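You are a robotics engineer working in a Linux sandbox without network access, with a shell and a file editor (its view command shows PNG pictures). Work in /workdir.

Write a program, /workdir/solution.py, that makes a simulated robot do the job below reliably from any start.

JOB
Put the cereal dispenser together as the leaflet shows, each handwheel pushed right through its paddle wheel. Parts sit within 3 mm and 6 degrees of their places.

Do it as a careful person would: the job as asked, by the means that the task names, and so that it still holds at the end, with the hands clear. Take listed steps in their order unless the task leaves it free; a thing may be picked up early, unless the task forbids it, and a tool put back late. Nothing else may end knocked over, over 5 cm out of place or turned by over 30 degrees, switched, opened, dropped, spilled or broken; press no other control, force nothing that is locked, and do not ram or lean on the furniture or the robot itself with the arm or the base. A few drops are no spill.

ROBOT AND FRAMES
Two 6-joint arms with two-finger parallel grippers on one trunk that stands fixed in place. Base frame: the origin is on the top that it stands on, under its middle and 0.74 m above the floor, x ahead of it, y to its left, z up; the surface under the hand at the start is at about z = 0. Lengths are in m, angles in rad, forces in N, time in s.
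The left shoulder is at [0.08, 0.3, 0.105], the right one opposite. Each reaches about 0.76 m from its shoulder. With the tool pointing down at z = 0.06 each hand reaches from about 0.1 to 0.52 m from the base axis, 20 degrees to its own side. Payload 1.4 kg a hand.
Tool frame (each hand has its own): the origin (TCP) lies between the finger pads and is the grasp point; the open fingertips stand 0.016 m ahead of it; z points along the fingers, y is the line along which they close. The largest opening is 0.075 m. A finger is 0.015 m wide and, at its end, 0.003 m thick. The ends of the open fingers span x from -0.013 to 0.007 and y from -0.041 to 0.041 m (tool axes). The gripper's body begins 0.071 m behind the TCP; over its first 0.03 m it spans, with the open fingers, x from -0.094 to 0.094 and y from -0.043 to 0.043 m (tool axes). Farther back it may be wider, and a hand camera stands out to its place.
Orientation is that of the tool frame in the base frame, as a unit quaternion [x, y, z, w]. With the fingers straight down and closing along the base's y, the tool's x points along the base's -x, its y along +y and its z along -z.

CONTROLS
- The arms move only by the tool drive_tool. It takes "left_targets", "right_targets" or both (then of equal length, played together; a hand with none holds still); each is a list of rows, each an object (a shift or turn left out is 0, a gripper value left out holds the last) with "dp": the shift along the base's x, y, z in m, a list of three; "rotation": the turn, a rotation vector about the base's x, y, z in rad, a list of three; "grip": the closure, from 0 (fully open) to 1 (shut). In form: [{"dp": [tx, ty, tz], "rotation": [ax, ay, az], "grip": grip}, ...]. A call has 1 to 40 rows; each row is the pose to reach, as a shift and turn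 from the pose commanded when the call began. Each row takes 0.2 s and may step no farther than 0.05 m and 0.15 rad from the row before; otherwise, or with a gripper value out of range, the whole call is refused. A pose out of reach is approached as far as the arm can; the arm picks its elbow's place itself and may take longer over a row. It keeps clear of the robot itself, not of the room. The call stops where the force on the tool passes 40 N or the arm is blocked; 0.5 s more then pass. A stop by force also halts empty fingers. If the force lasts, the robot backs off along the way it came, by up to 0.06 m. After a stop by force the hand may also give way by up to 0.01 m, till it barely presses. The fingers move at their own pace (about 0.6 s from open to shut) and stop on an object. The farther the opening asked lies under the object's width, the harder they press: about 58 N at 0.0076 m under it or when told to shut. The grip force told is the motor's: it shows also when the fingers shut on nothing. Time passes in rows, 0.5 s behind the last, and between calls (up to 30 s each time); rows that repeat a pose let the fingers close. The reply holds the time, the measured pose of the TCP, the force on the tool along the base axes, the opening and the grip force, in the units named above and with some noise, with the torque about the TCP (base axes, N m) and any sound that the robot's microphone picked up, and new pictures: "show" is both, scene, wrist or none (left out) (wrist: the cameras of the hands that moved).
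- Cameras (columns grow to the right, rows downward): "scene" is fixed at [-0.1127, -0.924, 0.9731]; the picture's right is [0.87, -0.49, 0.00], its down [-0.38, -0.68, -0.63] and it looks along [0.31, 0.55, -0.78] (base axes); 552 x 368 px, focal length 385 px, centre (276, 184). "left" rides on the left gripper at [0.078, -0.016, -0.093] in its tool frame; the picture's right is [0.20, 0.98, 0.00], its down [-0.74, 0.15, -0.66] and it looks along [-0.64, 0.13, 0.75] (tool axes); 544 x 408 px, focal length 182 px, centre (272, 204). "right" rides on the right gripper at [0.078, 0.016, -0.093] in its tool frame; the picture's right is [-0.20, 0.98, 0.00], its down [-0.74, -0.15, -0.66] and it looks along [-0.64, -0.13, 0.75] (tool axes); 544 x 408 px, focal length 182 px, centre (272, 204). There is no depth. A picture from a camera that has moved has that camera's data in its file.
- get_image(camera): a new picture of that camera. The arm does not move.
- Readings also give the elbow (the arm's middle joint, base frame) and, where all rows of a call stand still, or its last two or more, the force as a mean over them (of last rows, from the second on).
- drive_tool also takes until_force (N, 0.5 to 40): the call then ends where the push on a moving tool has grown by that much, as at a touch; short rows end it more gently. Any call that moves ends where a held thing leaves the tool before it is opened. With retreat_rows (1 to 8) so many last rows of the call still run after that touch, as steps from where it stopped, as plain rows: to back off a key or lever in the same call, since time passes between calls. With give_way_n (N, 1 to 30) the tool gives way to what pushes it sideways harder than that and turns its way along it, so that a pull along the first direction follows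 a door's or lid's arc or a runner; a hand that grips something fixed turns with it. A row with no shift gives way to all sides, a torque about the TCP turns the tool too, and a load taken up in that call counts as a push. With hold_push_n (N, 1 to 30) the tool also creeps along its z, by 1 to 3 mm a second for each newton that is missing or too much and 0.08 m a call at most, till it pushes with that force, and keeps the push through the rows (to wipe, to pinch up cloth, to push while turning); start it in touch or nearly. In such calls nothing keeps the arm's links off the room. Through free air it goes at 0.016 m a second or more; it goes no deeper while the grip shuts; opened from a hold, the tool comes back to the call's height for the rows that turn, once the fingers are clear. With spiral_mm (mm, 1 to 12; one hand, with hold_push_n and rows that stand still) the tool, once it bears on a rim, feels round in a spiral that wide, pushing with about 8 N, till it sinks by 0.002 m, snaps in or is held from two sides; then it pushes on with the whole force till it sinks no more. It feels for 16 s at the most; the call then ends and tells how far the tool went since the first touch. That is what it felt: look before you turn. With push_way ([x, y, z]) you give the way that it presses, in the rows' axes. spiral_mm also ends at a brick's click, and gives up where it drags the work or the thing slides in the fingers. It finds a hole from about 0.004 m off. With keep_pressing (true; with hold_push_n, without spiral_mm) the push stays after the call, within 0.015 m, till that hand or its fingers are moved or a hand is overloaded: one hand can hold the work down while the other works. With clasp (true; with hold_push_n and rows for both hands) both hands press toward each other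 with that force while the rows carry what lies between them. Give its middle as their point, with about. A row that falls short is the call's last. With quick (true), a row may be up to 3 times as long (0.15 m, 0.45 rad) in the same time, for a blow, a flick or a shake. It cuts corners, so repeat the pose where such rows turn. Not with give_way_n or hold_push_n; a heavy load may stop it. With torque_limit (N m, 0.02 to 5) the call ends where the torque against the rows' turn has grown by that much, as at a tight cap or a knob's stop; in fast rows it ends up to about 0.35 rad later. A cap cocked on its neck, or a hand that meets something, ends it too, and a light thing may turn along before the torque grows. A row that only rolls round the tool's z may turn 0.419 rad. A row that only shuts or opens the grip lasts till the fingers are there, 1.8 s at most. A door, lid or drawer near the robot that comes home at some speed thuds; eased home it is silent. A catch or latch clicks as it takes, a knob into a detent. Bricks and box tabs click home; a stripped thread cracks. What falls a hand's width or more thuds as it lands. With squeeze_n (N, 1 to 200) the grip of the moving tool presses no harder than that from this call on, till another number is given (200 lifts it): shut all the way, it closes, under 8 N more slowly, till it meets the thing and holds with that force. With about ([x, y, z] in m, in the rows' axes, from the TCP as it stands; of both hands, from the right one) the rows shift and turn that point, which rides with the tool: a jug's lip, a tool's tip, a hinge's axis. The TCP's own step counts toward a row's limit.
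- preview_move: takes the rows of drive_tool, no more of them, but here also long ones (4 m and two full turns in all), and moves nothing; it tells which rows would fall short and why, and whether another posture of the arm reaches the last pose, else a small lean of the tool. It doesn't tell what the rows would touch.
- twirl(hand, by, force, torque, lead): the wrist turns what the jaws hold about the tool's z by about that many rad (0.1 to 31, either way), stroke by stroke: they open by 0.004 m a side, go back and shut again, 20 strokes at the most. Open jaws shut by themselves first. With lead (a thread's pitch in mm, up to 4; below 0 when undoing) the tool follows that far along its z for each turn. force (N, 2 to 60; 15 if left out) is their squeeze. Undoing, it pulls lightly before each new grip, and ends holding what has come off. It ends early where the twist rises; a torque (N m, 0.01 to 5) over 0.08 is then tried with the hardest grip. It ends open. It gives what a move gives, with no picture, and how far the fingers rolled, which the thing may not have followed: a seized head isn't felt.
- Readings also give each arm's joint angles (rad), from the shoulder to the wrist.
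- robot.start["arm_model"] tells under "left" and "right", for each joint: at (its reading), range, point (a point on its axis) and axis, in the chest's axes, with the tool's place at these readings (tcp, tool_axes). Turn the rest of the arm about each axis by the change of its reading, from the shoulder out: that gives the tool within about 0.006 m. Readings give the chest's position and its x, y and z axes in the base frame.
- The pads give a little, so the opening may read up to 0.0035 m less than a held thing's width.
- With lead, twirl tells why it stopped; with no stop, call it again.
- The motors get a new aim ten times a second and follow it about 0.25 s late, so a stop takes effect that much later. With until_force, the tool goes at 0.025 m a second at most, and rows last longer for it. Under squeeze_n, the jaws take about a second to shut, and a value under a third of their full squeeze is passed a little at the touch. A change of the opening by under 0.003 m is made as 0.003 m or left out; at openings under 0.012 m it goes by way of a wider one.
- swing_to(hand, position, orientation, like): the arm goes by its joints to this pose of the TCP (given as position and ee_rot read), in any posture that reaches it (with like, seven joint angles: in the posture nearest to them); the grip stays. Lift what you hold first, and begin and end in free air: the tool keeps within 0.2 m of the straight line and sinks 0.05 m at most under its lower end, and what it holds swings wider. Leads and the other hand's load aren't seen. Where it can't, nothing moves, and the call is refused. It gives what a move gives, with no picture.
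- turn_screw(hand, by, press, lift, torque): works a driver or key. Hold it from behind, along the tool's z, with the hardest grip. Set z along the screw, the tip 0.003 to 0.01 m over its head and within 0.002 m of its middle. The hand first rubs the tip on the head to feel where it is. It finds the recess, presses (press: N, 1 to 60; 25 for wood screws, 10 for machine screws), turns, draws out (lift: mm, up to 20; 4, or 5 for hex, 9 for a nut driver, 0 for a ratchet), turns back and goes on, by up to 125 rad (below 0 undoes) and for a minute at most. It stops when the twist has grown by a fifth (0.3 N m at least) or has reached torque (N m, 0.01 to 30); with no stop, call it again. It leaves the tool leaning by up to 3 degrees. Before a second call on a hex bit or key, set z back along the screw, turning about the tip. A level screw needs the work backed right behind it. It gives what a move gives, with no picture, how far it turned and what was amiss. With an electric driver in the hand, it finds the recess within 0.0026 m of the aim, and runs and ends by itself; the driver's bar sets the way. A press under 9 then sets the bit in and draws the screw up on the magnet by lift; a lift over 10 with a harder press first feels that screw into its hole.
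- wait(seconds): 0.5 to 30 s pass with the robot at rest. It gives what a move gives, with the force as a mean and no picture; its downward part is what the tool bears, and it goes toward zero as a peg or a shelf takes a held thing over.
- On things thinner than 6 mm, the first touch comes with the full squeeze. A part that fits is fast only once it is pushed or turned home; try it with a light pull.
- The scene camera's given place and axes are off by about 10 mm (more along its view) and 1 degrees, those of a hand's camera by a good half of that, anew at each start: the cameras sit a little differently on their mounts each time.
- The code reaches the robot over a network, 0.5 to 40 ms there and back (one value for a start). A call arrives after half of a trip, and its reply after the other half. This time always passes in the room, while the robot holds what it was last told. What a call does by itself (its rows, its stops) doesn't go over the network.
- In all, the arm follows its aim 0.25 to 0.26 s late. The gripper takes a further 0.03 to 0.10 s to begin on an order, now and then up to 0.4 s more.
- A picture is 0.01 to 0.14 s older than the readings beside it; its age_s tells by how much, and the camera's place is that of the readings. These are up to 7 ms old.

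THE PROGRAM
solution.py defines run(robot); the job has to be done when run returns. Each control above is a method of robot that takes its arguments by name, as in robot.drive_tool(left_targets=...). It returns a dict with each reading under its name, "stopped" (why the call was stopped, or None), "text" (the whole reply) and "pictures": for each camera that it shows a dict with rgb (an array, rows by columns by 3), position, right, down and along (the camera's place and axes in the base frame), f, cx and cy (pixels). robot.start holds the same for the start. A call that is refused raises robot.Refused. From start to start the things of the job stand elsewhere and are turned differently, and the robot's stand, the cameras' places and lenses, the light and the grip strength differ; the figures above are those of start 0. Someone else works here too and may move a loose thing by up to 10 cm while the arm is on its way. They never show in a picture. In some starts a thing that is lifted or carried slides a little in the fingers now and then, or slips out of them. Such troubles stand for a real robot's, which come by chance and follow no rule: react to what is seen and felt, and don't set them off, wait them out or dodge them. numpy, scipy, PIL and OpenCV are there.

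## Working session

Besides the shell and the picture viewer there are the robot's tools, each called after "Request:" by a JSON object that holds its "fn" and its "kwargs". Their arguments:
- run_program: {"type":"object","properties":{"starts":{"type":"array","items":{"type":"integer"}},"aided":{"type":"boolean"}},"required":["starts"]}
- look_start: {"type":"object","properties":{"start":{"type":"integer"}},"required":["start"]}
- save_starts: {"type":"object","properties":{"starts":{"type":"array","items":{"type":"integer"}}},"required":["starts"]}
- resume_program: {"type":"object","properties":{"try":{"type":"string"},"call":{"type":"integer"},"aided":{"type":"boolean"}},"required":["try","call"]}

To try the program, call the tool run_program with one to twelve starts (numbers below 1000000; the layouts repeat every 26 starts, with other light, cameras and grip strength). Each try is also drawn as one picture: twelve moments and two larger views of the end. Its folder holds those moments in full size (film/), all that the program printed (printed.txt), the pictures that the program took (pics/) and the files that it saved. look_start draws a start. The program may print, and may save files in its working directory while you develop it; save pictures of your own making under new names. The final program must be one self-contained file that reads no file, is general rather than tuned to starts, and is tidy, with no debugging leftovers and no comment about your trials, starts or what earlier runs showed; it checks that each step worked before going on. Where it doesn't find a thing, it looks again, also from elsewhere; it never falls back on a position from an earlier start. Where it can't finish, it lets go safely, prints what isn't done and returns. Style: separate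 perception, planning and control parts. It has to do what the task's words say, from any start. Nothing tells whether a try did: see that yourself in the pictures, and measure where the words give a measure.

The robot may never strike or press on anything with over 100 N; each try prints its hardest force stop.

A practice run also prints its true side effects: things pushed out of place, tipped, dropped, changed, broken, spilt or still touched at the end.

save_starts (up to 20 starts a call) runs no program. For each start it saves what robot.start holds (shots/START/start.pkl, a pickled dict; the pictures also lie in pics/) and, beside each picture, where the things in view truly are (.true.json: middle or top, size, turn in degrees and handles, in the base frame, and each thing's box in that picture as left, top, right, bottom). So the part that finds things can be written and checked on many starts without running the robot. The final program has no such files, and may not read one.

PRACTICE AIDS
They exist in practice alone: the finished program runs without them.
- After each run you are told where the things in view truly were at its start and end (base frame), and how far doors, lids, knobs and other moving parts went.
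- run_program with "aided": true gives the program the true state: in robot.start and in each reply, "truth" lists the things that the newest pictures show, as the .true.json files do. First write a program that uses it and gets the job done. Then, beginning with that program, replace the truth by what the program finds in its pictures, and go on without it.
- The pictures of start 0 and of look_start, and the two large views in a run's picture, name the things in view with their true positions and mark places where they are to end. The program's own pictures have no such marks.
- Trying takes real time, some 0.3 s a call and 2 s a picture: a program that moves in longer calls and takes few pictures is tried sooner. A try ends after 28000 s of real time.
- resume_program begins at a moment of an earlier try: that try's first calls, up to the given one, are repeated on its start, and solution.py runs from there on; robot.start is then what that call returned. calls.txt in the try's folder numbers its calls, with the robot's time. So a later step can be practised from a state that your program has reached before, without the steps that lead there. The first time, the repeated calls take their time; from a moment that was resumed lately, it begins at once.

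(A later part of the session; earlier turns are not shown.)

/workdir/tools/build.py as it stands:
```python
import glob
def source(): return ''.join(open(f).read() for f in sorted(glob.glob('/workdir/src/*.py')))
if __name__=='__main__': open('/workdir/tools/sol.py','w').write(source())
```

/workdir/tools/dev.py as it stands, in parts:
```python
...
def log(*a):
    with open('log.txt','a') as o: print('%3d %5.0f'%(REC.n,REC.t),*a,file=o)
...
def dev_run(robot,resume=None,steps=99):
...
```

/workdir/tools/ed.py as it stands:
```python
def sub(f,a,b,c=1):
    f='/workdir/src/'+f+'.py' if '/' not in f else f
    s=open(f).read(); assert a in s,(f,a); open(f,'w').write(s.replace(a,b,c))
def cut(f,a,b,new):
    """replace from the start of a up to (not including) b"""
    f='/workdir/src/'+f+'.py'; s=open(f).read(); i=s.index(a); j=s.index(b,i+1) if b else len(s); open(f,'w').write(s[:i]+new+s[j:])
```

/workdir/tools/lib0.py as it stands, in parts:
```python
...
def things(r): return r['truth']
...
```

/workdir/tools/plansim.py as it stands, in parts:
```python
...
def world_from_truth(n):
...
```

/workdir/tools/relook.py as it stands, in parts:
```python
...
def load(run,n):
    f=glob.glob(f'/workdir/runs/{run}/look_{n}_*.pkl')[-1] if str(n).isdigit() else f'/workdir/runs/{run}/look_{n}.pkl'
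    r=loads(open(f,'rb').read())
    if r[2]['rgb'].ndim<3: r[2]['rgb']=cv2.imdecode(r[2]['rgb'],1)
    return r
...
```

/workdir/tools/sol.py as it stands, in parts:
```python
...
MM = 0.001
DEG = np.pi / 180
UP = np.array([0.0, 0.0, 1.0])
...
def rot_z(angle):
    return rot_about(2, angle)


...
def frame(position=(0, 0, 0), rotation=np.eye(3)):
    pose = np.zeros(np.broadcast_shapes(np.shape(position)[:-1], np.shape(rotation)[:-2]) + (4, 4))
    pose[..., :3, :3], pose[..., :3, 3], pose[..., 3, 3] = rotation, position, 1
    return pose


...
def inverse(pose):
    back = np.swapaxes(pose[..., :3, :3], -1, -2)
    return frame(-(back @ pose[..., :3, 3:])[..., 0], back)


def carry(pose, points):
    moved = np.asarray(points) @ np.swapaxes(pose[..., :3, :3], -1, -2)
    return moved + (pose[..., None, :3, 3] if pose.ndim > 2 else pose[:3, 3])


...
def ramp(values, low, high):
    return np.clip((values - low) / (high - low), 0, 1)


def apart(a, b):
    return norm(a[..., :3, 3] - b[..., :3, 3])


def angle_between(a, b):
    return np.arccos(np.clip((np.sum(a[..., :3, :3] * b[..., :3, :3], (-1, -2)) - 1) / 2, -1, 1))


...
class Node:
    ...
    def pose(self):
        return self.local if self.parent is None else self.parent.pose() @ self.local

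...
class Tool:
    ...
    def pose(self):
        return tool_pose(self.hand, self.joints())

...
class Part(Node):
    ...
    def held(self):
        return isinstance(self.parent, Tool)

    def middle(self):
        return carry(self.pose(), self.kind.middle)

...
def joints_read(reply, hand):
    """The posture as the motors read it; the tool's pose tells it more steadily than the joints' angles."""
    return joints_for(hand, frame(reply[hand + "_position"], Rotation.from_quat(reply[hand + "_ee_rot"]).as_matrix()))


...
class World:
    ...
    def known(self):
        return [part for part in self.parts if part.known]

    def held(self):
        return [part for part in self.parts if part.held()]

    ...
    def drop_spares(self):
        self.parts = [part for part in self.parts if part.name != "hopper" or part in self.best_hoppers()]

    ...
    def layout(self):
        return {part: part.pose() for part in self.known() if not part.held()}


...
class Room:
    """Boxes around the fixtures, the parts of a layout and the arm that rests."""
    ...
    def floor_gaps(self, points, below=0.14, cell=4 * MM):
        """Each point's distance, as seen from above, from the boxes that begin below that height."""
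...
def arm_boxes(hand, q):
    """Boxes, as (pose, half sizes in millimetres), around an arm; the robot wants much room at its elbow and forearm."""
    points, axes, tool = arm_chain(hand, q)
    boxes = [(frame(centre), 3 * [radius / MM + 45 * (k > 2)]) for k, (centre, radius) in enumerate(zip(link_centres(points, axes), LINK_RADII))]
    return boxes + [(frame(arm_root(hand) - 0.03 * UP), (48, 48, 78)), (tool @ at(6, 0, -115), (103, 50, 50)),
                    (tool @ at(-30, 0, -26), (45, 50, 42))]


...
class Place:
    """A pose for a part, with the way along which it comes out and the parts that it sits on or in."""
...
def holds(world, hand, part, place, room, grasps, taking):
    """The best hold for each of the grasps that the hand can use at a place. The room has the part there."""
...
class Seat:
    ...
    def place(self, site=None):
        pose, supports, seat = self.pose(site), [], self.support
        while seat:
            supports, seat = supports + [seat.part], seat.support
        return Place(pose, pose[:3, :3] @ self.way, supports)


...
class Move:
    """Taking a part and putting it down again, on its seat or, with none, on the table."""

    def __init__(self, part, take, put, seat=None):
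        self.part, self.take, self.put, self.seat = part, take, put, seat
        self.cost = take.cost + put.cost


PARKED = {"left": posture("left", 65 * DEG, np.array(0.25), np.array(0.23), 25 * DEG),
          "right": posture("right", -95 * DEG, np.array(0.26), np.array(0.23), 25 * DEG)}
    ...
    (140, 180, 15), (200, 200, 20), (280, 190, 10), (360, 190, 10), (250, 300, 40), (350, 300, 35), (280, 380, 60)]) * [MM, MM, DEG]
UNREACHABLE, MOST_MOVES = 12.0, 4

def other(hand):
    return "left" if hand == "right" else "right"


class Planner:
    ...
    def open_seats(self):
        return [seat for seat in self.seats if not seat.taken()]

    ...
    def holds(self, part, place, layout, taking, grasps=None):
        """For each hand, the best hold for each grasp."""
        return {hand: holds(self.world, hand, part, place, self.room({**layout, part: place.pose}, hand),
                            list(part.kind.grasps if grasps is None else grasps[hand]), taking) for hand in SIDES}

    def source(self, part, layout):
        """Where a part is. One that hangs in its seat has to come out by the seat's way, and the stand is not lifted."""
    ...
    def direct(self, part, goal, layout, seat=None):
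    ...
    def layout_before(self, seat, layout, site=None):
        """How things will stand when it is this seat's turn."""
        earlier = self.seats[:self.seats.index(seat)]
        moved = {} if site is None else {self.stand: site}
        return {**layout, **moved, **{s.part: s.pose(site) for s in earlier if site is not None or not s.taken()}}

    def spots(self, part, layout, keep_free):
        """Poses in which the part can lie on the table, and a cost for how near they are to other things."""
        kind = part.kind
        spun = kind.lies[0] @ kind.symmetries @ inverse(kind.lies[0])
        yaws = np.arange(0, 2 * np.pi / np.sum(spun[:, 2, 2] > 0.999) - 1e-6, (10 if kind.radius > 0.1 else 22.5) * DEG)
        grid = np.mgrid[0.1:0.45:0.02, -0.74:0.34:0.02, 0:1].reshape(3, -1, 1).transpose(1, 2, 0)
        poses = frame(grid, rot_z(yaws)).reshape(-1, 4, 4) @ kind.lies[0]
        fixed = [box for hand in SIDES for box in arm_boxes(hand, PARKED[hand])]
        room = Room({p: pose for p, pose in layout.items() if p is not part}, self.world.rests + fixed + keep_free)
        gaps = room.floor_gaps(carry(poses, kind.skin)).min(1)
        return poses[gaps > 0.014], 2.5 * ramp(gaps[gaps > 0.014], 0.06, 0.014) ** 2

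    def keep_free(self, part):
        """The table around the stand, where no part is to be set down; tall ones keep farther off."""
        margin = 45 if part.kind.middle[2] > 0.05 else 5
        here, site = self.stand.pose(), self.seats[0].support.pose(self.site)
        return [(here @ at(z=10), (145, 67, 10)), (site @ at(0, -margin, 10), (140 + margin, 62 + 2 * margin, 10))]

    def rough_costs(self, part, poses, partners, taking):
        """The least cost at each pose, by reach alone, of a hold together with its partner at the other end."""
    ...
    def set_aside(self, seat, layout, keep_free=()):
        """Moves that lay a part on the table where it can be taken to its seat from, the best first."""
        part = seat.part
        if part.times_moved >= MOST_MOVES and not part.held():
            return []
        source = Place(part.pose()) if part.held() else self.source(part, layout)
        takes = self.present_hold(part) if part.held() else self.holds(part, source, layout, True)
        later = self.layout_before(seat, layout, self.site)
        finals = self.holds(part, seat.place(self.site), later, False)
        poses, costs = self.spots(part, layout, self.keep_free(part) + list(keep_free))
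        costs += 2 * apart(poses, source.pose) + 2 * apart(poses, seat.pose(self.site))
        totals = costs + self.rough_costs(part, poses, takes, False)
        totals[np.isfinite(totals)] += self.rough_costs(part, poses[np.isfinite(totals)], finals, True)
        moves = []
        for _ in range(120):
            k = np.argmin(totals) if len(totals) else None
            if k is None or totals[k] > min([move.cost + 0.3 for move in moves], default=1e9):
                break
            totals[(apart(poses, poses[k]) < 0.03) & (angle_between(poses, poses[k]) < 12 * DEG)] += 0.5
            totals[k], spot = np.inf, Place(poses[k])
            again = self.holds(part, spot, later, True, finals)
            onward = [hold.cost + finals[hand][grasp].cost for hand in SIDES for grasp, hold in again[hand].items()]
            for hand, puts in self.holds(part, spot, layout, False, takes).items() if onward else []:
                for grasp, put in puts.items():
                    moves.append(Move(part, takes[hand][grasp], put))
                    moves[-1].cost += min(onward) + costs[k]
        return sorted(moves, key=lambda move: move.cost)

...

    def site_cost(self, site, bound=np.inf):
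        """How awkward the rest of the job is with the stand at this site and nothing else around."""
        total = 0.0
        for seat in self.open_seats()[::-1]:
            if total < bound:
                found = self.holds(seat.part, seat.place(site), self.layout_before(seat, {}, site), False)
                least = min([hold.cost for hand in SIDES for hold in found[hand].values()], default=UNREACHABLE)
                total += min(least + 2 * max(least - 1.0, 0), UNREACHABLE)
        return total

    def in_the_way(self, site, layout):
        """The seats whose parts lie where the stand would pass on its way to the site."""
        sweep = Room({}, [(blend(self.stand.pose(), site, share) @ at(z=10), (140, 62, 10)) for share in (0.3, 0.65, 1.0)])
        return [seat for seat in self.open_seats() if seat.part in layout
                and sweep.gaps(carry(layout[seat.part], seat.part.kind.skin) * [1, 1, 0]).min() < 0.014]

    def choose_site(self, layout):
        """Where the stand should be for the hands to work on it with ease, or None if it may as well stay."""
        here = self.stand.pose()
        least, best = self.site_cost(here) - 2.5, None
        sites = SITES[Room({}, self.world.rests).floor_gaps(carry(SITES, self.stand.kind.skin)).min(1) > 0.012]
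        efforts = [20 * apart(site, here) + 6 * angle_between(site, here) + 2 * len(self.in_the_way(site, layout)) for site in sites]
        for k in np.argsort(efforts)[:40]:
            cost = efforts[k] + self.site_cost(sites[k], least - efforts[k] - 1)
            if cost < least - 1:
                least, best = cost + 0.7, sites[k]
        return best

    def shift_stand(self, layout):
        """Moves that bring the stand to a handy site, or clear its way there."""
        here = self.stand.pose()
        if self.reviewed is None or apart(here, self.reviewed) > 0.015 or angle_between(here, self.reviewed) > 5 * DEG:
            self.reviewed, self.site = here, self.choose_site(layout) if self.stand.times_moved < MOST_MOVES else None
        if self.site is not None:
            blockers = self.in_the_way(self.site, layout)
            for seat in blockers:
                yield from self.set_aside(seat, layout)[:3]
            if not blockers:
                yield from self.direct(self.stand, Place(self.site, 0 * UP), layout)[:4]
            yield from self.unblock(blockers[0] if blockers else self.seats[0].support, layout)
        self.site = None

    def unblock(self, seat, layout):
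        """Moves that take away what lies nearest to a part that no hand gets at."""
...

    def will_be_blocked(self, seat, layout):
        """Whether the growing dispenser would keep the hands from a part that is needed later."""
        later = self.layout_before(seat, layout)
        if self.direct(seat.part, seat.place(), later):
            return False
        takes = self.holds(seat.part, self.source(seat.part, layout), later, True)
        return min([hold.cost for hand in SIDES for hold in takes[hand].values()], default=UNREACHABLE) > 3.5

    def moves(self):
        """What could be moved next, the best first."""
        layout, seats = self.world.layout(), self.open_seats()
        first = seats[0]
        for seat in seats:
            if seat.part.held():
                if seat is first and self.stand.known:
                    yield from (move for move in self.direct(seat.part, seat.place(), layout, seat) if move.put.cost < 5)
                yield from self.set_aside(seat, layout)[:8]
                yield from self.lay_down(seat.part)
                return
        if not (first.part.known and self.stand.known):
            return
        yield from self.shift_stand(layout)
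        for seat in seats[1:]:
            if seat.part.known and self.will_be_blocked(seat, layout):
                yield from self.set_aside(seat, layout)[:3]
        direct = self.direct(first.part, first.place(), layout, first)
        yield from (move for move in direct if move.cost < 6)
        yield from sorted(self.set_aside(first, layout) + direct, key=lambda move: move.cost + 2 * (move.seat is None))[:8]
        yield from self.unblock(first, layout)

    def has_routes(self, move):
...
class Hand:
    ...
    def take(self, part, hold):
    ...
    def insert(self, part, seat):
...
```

```bash
cd /workdir; X="CHECKPOINT|misfit" N=30 W=170 tools/lg 026; cat > tools/mv.py <<'E'
import sys,pickle,glob; sys.path.insert(0,'/workdir/tools')
from sol import *
np.set_printoptions(precision=1,suppress=True,linewidth=200)
f=open(glob.glob('/workdir/runs/%s*/moves.pkl'%sys.argv[1])[0],'rb')
while True:
    try: n,kw,r=pickle.load(f)
    except EOFError: break
    if int(sys.argv[2])<=n<=int(sys.argv[3]):
        h=list(kw)[0][:-8]; t=kw[h+'_targets']; print(n,len(t),np.array(t[-1]['dp'])*1000,'pos',np.array(r[h+'_position'])*1000,joints_read(r,h)/DEG,r[h+'_contact_force'],r[h+'_torque'])
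E
python3 tools/mv.py 026 48 68
```

```text
/workdir/runs/026_start22
 39 77 FOUND bridge left [279. 301. 6.] T [-486.1 106.6 6. ] yaw 96 tilt 0 z [0.0, 0.012] bel [0. 2. 2.] st [0.2, -0.194]
 39 77 look left +br 0.73/222
 39 77 MOVE stand right 0.2 [ 0.3 -0.18] [ 57. 0. 110. 62. 98. 52.] [46. 13. 95. 62. 96. 37.] plan 1s
 42 86 look right st 0.50/549
 44 90 look right st 0.45/816 !orha 0.08/94
 45 96 glide err [-0.7 -0.5 1.7] [ 0.1 -0.3 -0.1] F [-0.2, 1.6, 0.3]
 46 98 glide err [0.9 0.5 0.4] [-0. -0.3 -0.1] F [-0.5, -0.2, -1.0]
 47 99 grip 0 -> 17.9
 48 101 glide err [0. 0. 0.] [0. 0. 0.] F [-0.8, 0.0, -0.1]
 49 101 look right st 0.47/636 !orha 0.00/0
 67 121 glide err [ 4. -1.7 -1.2] [-0.7 -0.8 0.4] F [-10.0, -2.2, -3.3]
 68 121 look right st 0.47/630 !orha 0.00/0
 70 124 grip 30 -> 30.0
 71 128 glide err [ 1. 0.8 -1.9] [ 0.3 -0.3 0.1] F [-2.3, -1.3, -2.3]
 72 128 look right st 0.47/765
 72 128 DONE stand T [ 0. -0. 65.] yaw 0 tilt 0 z [0.0, 0.13] bel [ 0. -0. 2.] st [0.295, -0.186]
 72 128 MOVE tray right 1.3 seat [-51. 38. 75. 59. 82. -53.] [ 31. -6. 128. 52. 80. -66.] plan 2s
 74 136 look right tr 0.60/233
 76 140 look right tr 0.59/301
 77 143 glide err [ 2.2 -1. -0.5] [ 0.2 -0.3 -0. ] F [1.9, -1.9, 0.6]
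 78 143 look right tr 0.58/286
 79 149 glide err [-1.9 1. 2.1] [-0.1 0.1 -0.1] F [-1.9, 2.1, -1.1]
 80 152 glide err [0.3 0.5 0.5] [-0.1 0.1 0.1] F [-1.7, 2.2, -1.4]
 81 153 grip 0 -> 2.3
 82 157 glide err [ 2. -0. -3.3] [0.2 0. 0. ] F [-0.2, 1.1, -1.4]
 83 157 look right tr 0.79/221
 85 163 look scene 
 86 163 look right st 0.51/499 tr 0.81/221
 88 166 look right st 0.54/223 tr 0.82/221
 90 172 glide err [-0.3 -1.4 0.2] [-0. 0.4 0. ] F [0.6, 0.0, 0.3]
48 5 [0.4 0.2 0.1] pos [194.6 -72.9  90.2] [ 56.    0.4 111.2  64.   96.7  52.6] [-0.8, 0.0, -0.1] [0.05, -0.1, 0.0]
50 3 [8.8 1.1 0. ] pos [195.  -72.9  90.1] [ 55.8   0.5 111.1  64.   96.4  52.2] [-8.7, -3.0, 0.1] [-0.18, -0.58, -0.17]
51 3 [14.9  1.5 -0. ] pos [196.1 -72.4  90.6] [ 54.3   2.2 109.5  65.5  94.1  50.9] [-11.8, -2.6, -0.2] [-0.18, -0.6, -0.29]
52 3 [11.5  0.7  0. ] pos [198.6 -71.8  90.6] [ 53.5   2.8 109.   65.5  93.3  50.4] [-11.6, -1.3, -0.7] [-0.43, -0.18, -0.41]
53 3 [9.7 0.4 0.6] pos [199.1 -71.3  90.6] [ 53.6   2.9 108.8  65.6  93.4  50.5] [-13.8, -1.4, 0.2] [-0.2, -0.18, -0.57]
54 3 [ 9.3 -0.   1. ] pos [200.3 -71.3  90.5] [ 53.4   2.9 108.8  65.4  93.4  50.4] [-14.1, -0.4, 0.4] [-0.15, 0.0, -0.81]
55 3 [8.5 0.  1.4] pos [201.9 -70.9  90.5] [ 53.3   3.  108.7  65.2  93.7  50.5] [-12.6, 0.1, -1.6] [0.0, 0.2, -1.0]
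56 3 [16.4 -0.4  1.5] pos [212.4 -70.6  89.8] [ 52.    3.5 108.3  64.2  94.3  50. ] [-15.9, -2.1, -1.9] [0.09, 0.12, -1.3]
57 3 [15.3  0.1  1.5] pos [219.6 -70.4  89.9] [ 50.9   5.3 106.3  65.1  94.2  48.5] [-15.9, -3.4, -0.7] [0.74, 0.29, -1.47]
58 3 [16.4  0.4  2.1] pos [233.8 -70.7  89.6] [ 49.5   6.5 104.9  64.3  95.   45.5] [-17.1, -3.7, -3.3] [0.79, 0.44, -1.57]
59 3 [12.7  1.7  1.5] pos [247.1 -70.5  89.2] [ 48.3   8.1 103.2  63.9  95.8  43.1] [-17.0, -5.2, -2.8] [0.88, 0.33, -1.45]
60 3 [9.7 2.5 1. ] pos [257.9 -69.8  88.9] [ 47.4   9.2 101.9  63.2  96.3  41.1] [-15.8, -6.4, -3.1] [1.06, 0.39, -1.34]
61 3 [8.4 2.7 0.4] pos [268.9 -68.3  88.7] [46.4 11.3 99.5 63.6 96.6 39.1] [-14.6, -7.9, -4.6] [1.39, 0.49, -1.13]
62 3 [7.  2.4 0.6] pos [275.6 -67.   88.6] [45.7 12.2 98.4 63.4 96.3 37.9] [-17.7, -5.8, -3.2] [0.8, 0.15, -1.22]
63 3 [8.5 2.  0.6] pos [286.9 -64.7  88.6] [44.5 14.  96.1 63.5 96.1 36.8] [-16.2, -6.6, -3.9] [0.97, 0.2, -0.97]
64 3 [-2.3  1.6  0.6] pos [287.  -64.6  88.7] [44.5 14.1 96.  63.5 96.1 36.9] [-14.5, -4.5, -5.1] [0.77, 0.15, -1.03]
65 3 [-2.3  1.5  0.5] pos [287.2 -64.5  88.7] [44.5 14.  96.1 63.4 96.  36.9] [-13.7, -4.1, -4.2] [0.75, 0.18, -0.98]
66 3 [-2.5  1.4  0.6] pos [287.3 -64.5  88.7] [44.5 14.1 96.1 63.4 96.  37. ] [-11.3, -2.8, -4.5] [0.62, 0.1, -0.95]
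67 3 [-2.6  1.5  0.6] pos [287.5 -64.4  88.7] [44.4 14.  96.1 63.3 95.9 37. ] [-10.0, -2.2, -3.3] [0.61, 0.17, -0.82]
```

```bash
cd /workdir; export OMP_NUM_THREADS=1 OPENBLAS_NUM_THREADS=1; cat > /tmp/d.py <<'E'
exec(open('/workdir/tools/plansim.py').read().split("if __name__")[0])
W=world_from_truth(12); W.drop_spares(); P=Planner(W)
for h in SIDES: W.tools[h].q=PARKED[h].copy()
for p in W.known(): print(p.name,p.middle()[:2],end='; ')
lay=W.layout(); s=P.seats[1]; b=s.part
print(); print('takes',{h:[round(k.cost,1) for k in v.values()] for h,v in P.holds(b,P.source(b,lay),lay,True).items()})
print('takes alone',{h:[round(k.cost,1) for k in v.values()] for h,v in P.holds(b,P.source(b,lay),{},True).items()})
print('puts',{h:[round(k.cost,1) for k in v.values()] for h,v in P.holds(b,s.place(),lay,False).items()})
print(len(P.spots(b,lay,P.keep_free(b))[0]), np.degrees(np.arctan2(lay[b][1,0],lay[b][0,0])))
W=world_from_truth(9); W.drop_spares(); P=Planner(W)
for h in SIDES: W.tools[h].q=PARKED[h].copy()
for p in W.known(): print(p.name,p.middle()[:2],end='; ')
lay=W.layout(); site=P.choose_site(lay); P.site=site; print(site[:2,3], P.site_cost(P.stand.pose()),P.site_cost(site))
for s in P.in_the_way(site,lay):
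    b=s.part; print(b.name,b.middle(),'takes',{h:[round(k.cost,1) for k in v.values()] for h,v in P.holds(b,P.source(b,lay),lay,True).items()},len(P.spots(b,lay,P.keep_free(b))[0]),[(m.take.hand,m.put.place.pose[:2,3],P.has_routes(m)) for m in P.set_aside(s,lay)[:3]])
E
python3 /tmp/d.py
```

```text
stand [ 0.27 -0.2 ]; tray [ 0.16 -0.7 ]; bridge [0.3  0.31]; chute [0.2  0.01]; paddle wheel [0.1  0.06]; hopper [0.33 0.01]; orange handwheel [0.22 0.16]; orange lid [0.35 0.15]; chute [ 0.14 -0.38]; paddle wheel [ 0.16 -0.47]; hopper [ 0.33 -0.42]; green handwheel [ 0.22 -0.56]; green lid [ 0.36 -0.54]; 
takes {'right': [], 'left': [np.float64(1.4), np.float64(1.3), np.float64(1.3), np.float64(1.3), np.float64(1.4), np.float64(1.8)]}
takes alone {'right': [], 'left': [np.float64(1.4), np.float64(1.3), np.float64(1.3), np.float64(1.3), np.float64(1.4), np.float64(1.8)]}
puts {'right': [np.float64(2.0), np.float64(1.3), np.float64(1.8), np.float64(1.2), np.float64(1.5), np.float64(2.2)], 'left': []}
337 11.0
stand [ 0.28 -0.31]; tray [ 0.27 -0.76]; bridge [0.26 0.18]; chute [ 0.13 -0.08]; paddle wheel [ 0.24 -0.07]; hopper [ 0.34 -0.09]; orange handwheel [0.22 0.06]; orange lid [0.34 0.03]; chute [ 0.12 -0.52]; paddle wheel [ 0.13 -0.61]; hopper [ 0.33 -0.52]; green handwheel [ 0.22 -0.66]; green lid [ 0.33 -0.65]; [ 0.32 -0.3 ] 13.989188565948002 8.626854762031556
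```

```bash
cd /workdir; export OMP_NUM_THREADS=1 OPENBLAS_NUM_THREADS=1; python3 - <<'E'
import sys; sys.path.insert(0,'tools')
from ed import *
sub('k_plan','''    """Taking a part and putting it down again, on its seat or, with none, on the table."""

    def __init__(self, part, take, put, seat=None):
        self.part, self.take, self.put, self.seat = part, take, put, seat
''','''    """Taking a part and putting it on its seat or, with none, on the table, where the onward hold takes it again."""

    def __init__(self, part, take, put, seat=None, onward=None):
        self.part, self.take, self.put, self.seat, self.onward = part, take, put, seat, onward
''')
cut('k_plan',"    def spots(self, part, layout, keep_free):","    def keep_free",'''    def spots(self, part, layout, keep_free):
        """Poses in which the part can lie on the table, and a cost for how near they are to other things.

        Parts that are left out of the layout could be cleared away, at a cost.
        """
        kind = part.kind
        spun = kind.lies[0] @ kind.symmetries @ inverse(kind.lies[0])
        yaws = np.arange(0, 2 * np.pi / np.sum(spun[:, 2, 2] > 0.999) - 1e-6, (10 if kind.radius > 0.1 else 22.5) * DEG)
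        poses = frame(TABLE_SPOTS, rot_z(yaws)).reshape(-1, 4, 4) @ kind.lies[0]
        fixed = [box for hand in SIDES for box in arm_boxes(hand, PARKED[hand])]
        room = Room({p: pose for p, pose in layout.items() if p is not part}, self.world.rests + fixed + keep_free)
        gaps = room.floor_gaps(carry(poses, kind.skin)).min(1)
        poses, costs = poses[gaps > SPACING], 2.5 * ramp(gaps[gaps > SPACING], 0.06, SPACING) ** 2
        for p, pose in self.world.layout().items():
            if p not in layout and p is not part:
                costs += 2 * (Room({p: pose}, []).floor_gaps(carry(poses, kind.skin)).min(1) < SPACING + 0.01)
        return poses, costs

''')
sub('k_plan',"UNREACHABLE, MOST_MOVES = 12.0, 4","""TABLE_SPOTS = np.mgrid[0.1:0.45:0.02, -0.8:0.38:0.02, 0:1].reshape(3, -1, 1).transpose(1, 2, 0)
UNREACHABLE, MOST_MOVES, SPACING = 12.0, 4, 0.016""")
sub('k_plan',"""            onward = [hold.cost + finals[hand][grasp].cost for hand in SIDES for grasp, hold in again[hand].items()]
            for hand, puts in self.holds(part, spot, layout, False, takes).items() if onward else []:
                for grasp, put in puts.items():
                    moves.append(Move(part, takes[hand][grasp], put))
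                    moves[-1].cost += min(onward) + costs[k]
""","""            onward = min((Move(part, hold, finals[hand][grasp]) for hand in SIDES for grasp, hold in again[hand].items()),
                         key=lambda move: move.cost, default=None)
            for hand, puts in self.holds(part, spot, layout, False, takes).items() if onward else []:
                for grasp, put in puts.items():
                    moves.append(Move(part, takes[hand][grasp], put, onward=onward.take))
                    moves[-1].cost += onward.cost + costs[k]
""")
sub('k_plan',"""        totals = costs + self.rough_costs(part, poses, takes, False)
""","""        costs[(apart(poses, source.pose) < 0.03) & (angle_between(poses, source.pose) < 15 * DEG) & (not part.held())] = np.inf
        totals = costs + self.rough_costs(part, poses, takes, False)
""")
cut('k_plan',"    def site_cost(self","    def in_the_way",'''    def site_cost(self, site, takers, bound=np.inf):
        """How awkward the rest of the job is with the stand at this site; a part may have to change hands first."""
        total = 0.0
        for seat in self.open_seats()[::-1]:
            if total < bound:
                found = self.holds(seat.part, seat.place(site), self.layout_before(seat, {}, site), False)
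                total += min([hold.cost + 2 * max(hold.cost - 1.3, 0) + 2.5 * (hand not in takers[seat])
                              for hand in SIDES for hold in found[hand].values()] + [UNREACHABLE])
        return total

''')
sub('k_plan',"""        least, best = self.site_cost(here) - 2.5, None
""","""        takers = {seat: [hand for hand, found in self.holds(seat.part, Place(seat.part.pose()), {}, True).items() if found]
                  for seat in self.open_seats()}
        least, best = self.site_cost(here, takers) - 2.5, None
""")
sub('k_plan',"self.site_cost(sites[k], least - efforts[k] - 1)","self.site_cost(sites[k], takers, least - efforts[k] - 1)")
sub('k_plan',"for k in np.argsort(efforts)[:40]:","for k in np.argsort(efforts)[:60]:")
cut('k_plan',"""            blockers = self.in_the_way(self.site, layout)""","    def will_be_blocked",'''            blockers, slide = self.in_the_way(self.site, layout), Place(self.site, 0 * UP)
            for seat in blockers:
                yield from self.set_aside(seat, layout)[:3]
            if blockers:
                yield from self.make_way(self.set_aside(blockers[0], self.bare(blockers[0].part)))
            else:
                yield from self.direct(self.stand, slide, layout)[:4]
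                yield from self.make_way(self.direct(self.stand, slide, self.bare(self.stand)))
        self.site = None

    def bare(self, part):
        """The layout without the loose parts but this one."""
        loose = [seat.part for seat in self.open_seats() if seat.part is not part]
        return {p: pose for p, pose in self.world.layout().items() if p not in loose}

    def hinders(self, other, move):
        """Whether a loose part keeps a move from being made."""
        layout = {**self.bare(move.part), other: other.pose()}
        gap = Room({other: other.pose()}, []).floor_gaps(carry(move.put.place.pose, move.part.kind.skin)).min()
        return (move.onward and gap < SPACING + 0.002) or not all(
            holds(self.world, hold.hand, move.part, hold.place, self.room({**layout, move.part: hold.place.pose}, hold.hand),
                  [hold.grasp], hold is not move.put) for hold in (move.take, move.put, move.onward) if hold)

    def make_way(self, wanted):
        """Moves that clear away what hinders one of the wanted moves, the one that is least hindered first."""
        layout = self.world.layout()
        hindered = [([seat for seat in self.open_seats() if seat.part in layout and seat.part is not move.part
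                      and self.hinders(seat.part, move)], move) for move in wanted[:10]]
        for seats, move in sorted(hindered, key=lambda entry: len(entry[0]) + 9 * (not entry[0]))[:3]:
            half = np.abs(move.part.kind.skin).max(0) / MM + 60
            for seat in seats:
                yield from self.set_aside(seat, layout, [(hold.place.pose, half) for hold in (move.take, move.put)])[:2]

''')
sub('k_plan',"""        yield from self.unblock(first, layout)
""","""        bare = self.bare(first.part)
        yield from self.make_way(self.direct(first.part, first.place(), bare, first))
        yield from self.make_way(self.set_aside(first, bare))
""")
sub('k_plan',"* [1, 1, 0]).min() < 0.014]","* [1, 1, 0]).min() < 0.012]")
E
python3 tools/build.py
(timeout 550 python3 tools/plansim.py 0 1 2 3 5 6 7 8 9 12 13 > /tmp/p1.txt 2>&1 &  timeout 550 python3 tools/plansim.py 14 15 16 17 18 19 21 22 23 24 25 > /tmp/p2.txt 2>&1; wait); cat /tmp/p1.txt /tmp/p2.txt | cut -c1-220
```

```text
0 (0.27,-0.31,-90): st>(30,-34)R0 trR2 brR8 chR0 chR1 pwR2 pwR2 ohL1 ghR2 hoR1 ho>(12,-64)R4 hoR1 olR3 glR3 10s
1 (0.26,-0.20,-81): st>(29,-14)R0 trR1 brL3 chL1 chR0 pwR3 pwR2 ohL1 ghR1 hoL2 hoR2 olR3 glR3 9s
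2 (0.22,-0.21,-90): br>(28,30)L7 ho>(10,12)L5 st>(27,-14)R0 trR1 brL3 chR2 chR3 pwR3 pwR2 oh>(20,28)L3 ohL0 ghR2 hoL1 hoR1 olL3 glR3 18s
3 (0.24,-0.20,-84): pw>(16,-46)R3 ho>(44,-72)R5 st>(27,-16)R0 trR1 brL3 chL1 chR0 pwR2 pwR1 ohL1 ghR2 hoR1 hoR1 olL3 glR3 14s
5 (0.24,-0.31,-87): br>(14,14)L8 ch>(10,-58)R1 st>(32,-34)R0 trR1 brR3 chR0 chR0 pwR2 pwR1 ohL1 ghR1 hoR1 hoR2 olR3 glR2 12s
6 (0.27,-0.30,-99): st>(32,-30)R0 trR3 brR8 chR0 chR0 pw>(16,-4)R2 pwR1 pwR1 ohL1 ghR2 hoR1 hoR1 olR3 glR3 10s
7 (0.19,-0.20,-91): ch>(12,5)R2 ho>(44,-40)R3 st>(27,-14)R0 trR1 brL3 chR0 chR0 pwR2 pwR1 ohL1 ghR2 hoL1 hoR1 olL3 glR3 11s
8 (0.23,-0.20,-80): ho>(40,-70)R3 st>(30,-20)R0 trR1 ch>(44,-40)R2 br>(12,-2)L7 brR2 chR0 chR0 pwR2 pwR1 ohL1 ghR2 hoR1 hoR1 olR3 glR3 16s
9 (0.28,-0.30,-83): ho>(10,9)R4 st>(33,-30)R0 trR2 br>(30,15)L9 brR4 chR0 chR1 pwR1 pwR2 oh>(20,-6)R2 ohL0 ghR1 hoR1 hoR2 olR3 glR3 15s
12 (0.28,-0.20,-81): trR1 ho>(24,-70)R4 br>(40,-8)L9 brR3 chR1 chR2 pwR3 pwR2 ohL1 ghR3 hoR1 hoR1 olR3 glR3 11s
13 (0.27,-0.20,-77): trR1 br>(12,9)L9 brR3 chL1 chR2 pw>(14,2)L2 pwR1 pwR2 ohL2 ghR3 hoR1 hoR1 olR3 glR2 12s
14 (0.26,-0.30,-97): ch>(10,-50)R1 st>(30,-32)R0 trR2 br>(14,14)L8 brR3 chR0 chR0 pwR2 pw>(20,-54)R4 pwR2 ohL1 ghR2 hoR1 hoR2 olR3 glR3 10s
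15 (0.24,-0.30,-87): ho>(10,9)R5 st>(32,-24)R0 trR2 br>(26,19)L8 brR4 chR2 chR0 pwR3 pwR1 oh>(20,-4)L2 ohL0 ghR2 hoR1 hoR1 olR3 glR3 15s
16 (0.23,-0.29,-86): br>(14,14)L8 ho>(38,19)L4 ho>(10,-62)R4 st>(30,-32)R0 trR2 brR3 chR0 chR1 pw>(20,-4)R2 pwR1 pw>(22,-54)R3 pwR1 ohL1 ho>(16,-4)R4 ghR2 hoR1 hoR1 olR3 glR3 16s
17 (0.24,-0.30,-94): ch>(10,-50)R1 st>(33,-28)R0 trR1 br>(14,14)L7 brR3 chR0 chR0 pwR2 pwR1 ohL1 ghR1 hoR2 hoR1 olR3 glR3 14s
18 (0.20,-0.20,-98): ho>(10,-68)R4 ho>(10,-54)R4 st>(30,-22)R0 trR1 br>(12,2)L7 brR2 chR1 chR3 pwR2 pw>(22,-44)R3 pwR1 ohL1 gh>(22,-42)R4 ghR2 ho>(22,-70)R3 hoR1 hoR1 olR3 glR2 16s
19 (0.22,-0.19,-88): ch>(22,5)L2 st>(26,-16)R0 trR1 brL3 chR0 chR0 pwR3 pwR2 ohL2 ghR3 hoL1 hoR1 olL3 glR3 12s
21 (0.24,-0.20,-85): br>(28,32)L7 ch>(24,-44)R2 st>(27,-16)R0 trR1 brL3 chL1 chR0 pwR2 pwR2 ohL1 ghR2 hoL1 hoR1 olR3 glR3 11s
22 (0.20,-0.19,-87): ho>(10,-68)R4 st>(30,-18)R0 trR1 br>(14,0)L6 brR2 chL2 chR0 pwR2 pwR1 ohL1 ghR1 hoR1 hoR1 olR3 glR3 14s
23 (0.20,-0.20,-84): ho>(16,-68)R4 ho>(10,-50)R4 st>(29,-18)R0 trR1 br>(12,9)L8 brR2 chL1 ch>(20,-40)R2 chR0 pw>(14,2)R2 pwR1 pw>(22,-42)R2 pwR1 ohL1 gh>(22,-44)R4 ghR2 hoR2 hoR1 olR3 glR3 19s
24 (0.28,-0.20,-84): trR1 ch>(10,-62)R3 br>(12,-2)L8 brR2 chR0 chR2 pwR2 pwR1 ohL1 ghR3 hoR2 hoR1 olR3 glR3 12s
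25 (0.28,-0.30,-80): trR2 br>(14,14)L8 brR4 chR1 ch>(14,-48)R1 chR0 pwR2 pwR2 ohL1 ghR2 hoR2 hoR2 olR3 glR2 9s
```

```bash
cd /workdir; cat > solution.py <<'E'
exec(open('/workdir/tools/dev.py').read())
def run(robot):
    dev_run(robot)
E
cat > tools/sm <<'E'
#!/bin/bash
# sm run : one summary per start
for d in /workdir/runs/$1*; do echo "== $(basename $d) $(tail -1 $d/log.txt | cut -c1-10)"; python3 - $d <<'P'
import sys,re
out=[];end=[]
for l in open(sys.argv[1]+'/log.txt'):
    w=l.split()
    if len(w)<3: continue
    if w[2]=='MOVE':
        m=re.match(r'.*MOVE (.*) (left|right) \S+ (seat)?',l); out.append(''.join(x[0] for x in m[1].split()) if ' ' in m[1] else m[1][:2]); out[-1]+=('' if m[3] else '>')+m[2][0].upper()
    elif w[2] in('TROUBLE','STOPPING'): out.append('\n  !%s %s\n '%(w[0],l.split(w[2])[1].split(' T [')[0].strip()[:100]))
    elif w[2]=='FINISHED': out.append('FIN')
    elif w[2]=='END':
        v=[float(x) for x in l.split('[')[1].split(']')[0].split()]; e=sum(x*x for x in v)**.5; end.append('%s%.1f'%(w[3],e)+('/'+w[-1] if float(w[-1])>.7 else ''))
print(' ',' '.join(out)); print('  END',' '.join(end))
P
grep -v "^Trying" $d/printed.txt | tail -3 | cut -c1-200; done
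E
chmod +x tools/sm
```

```text
(no output)
```

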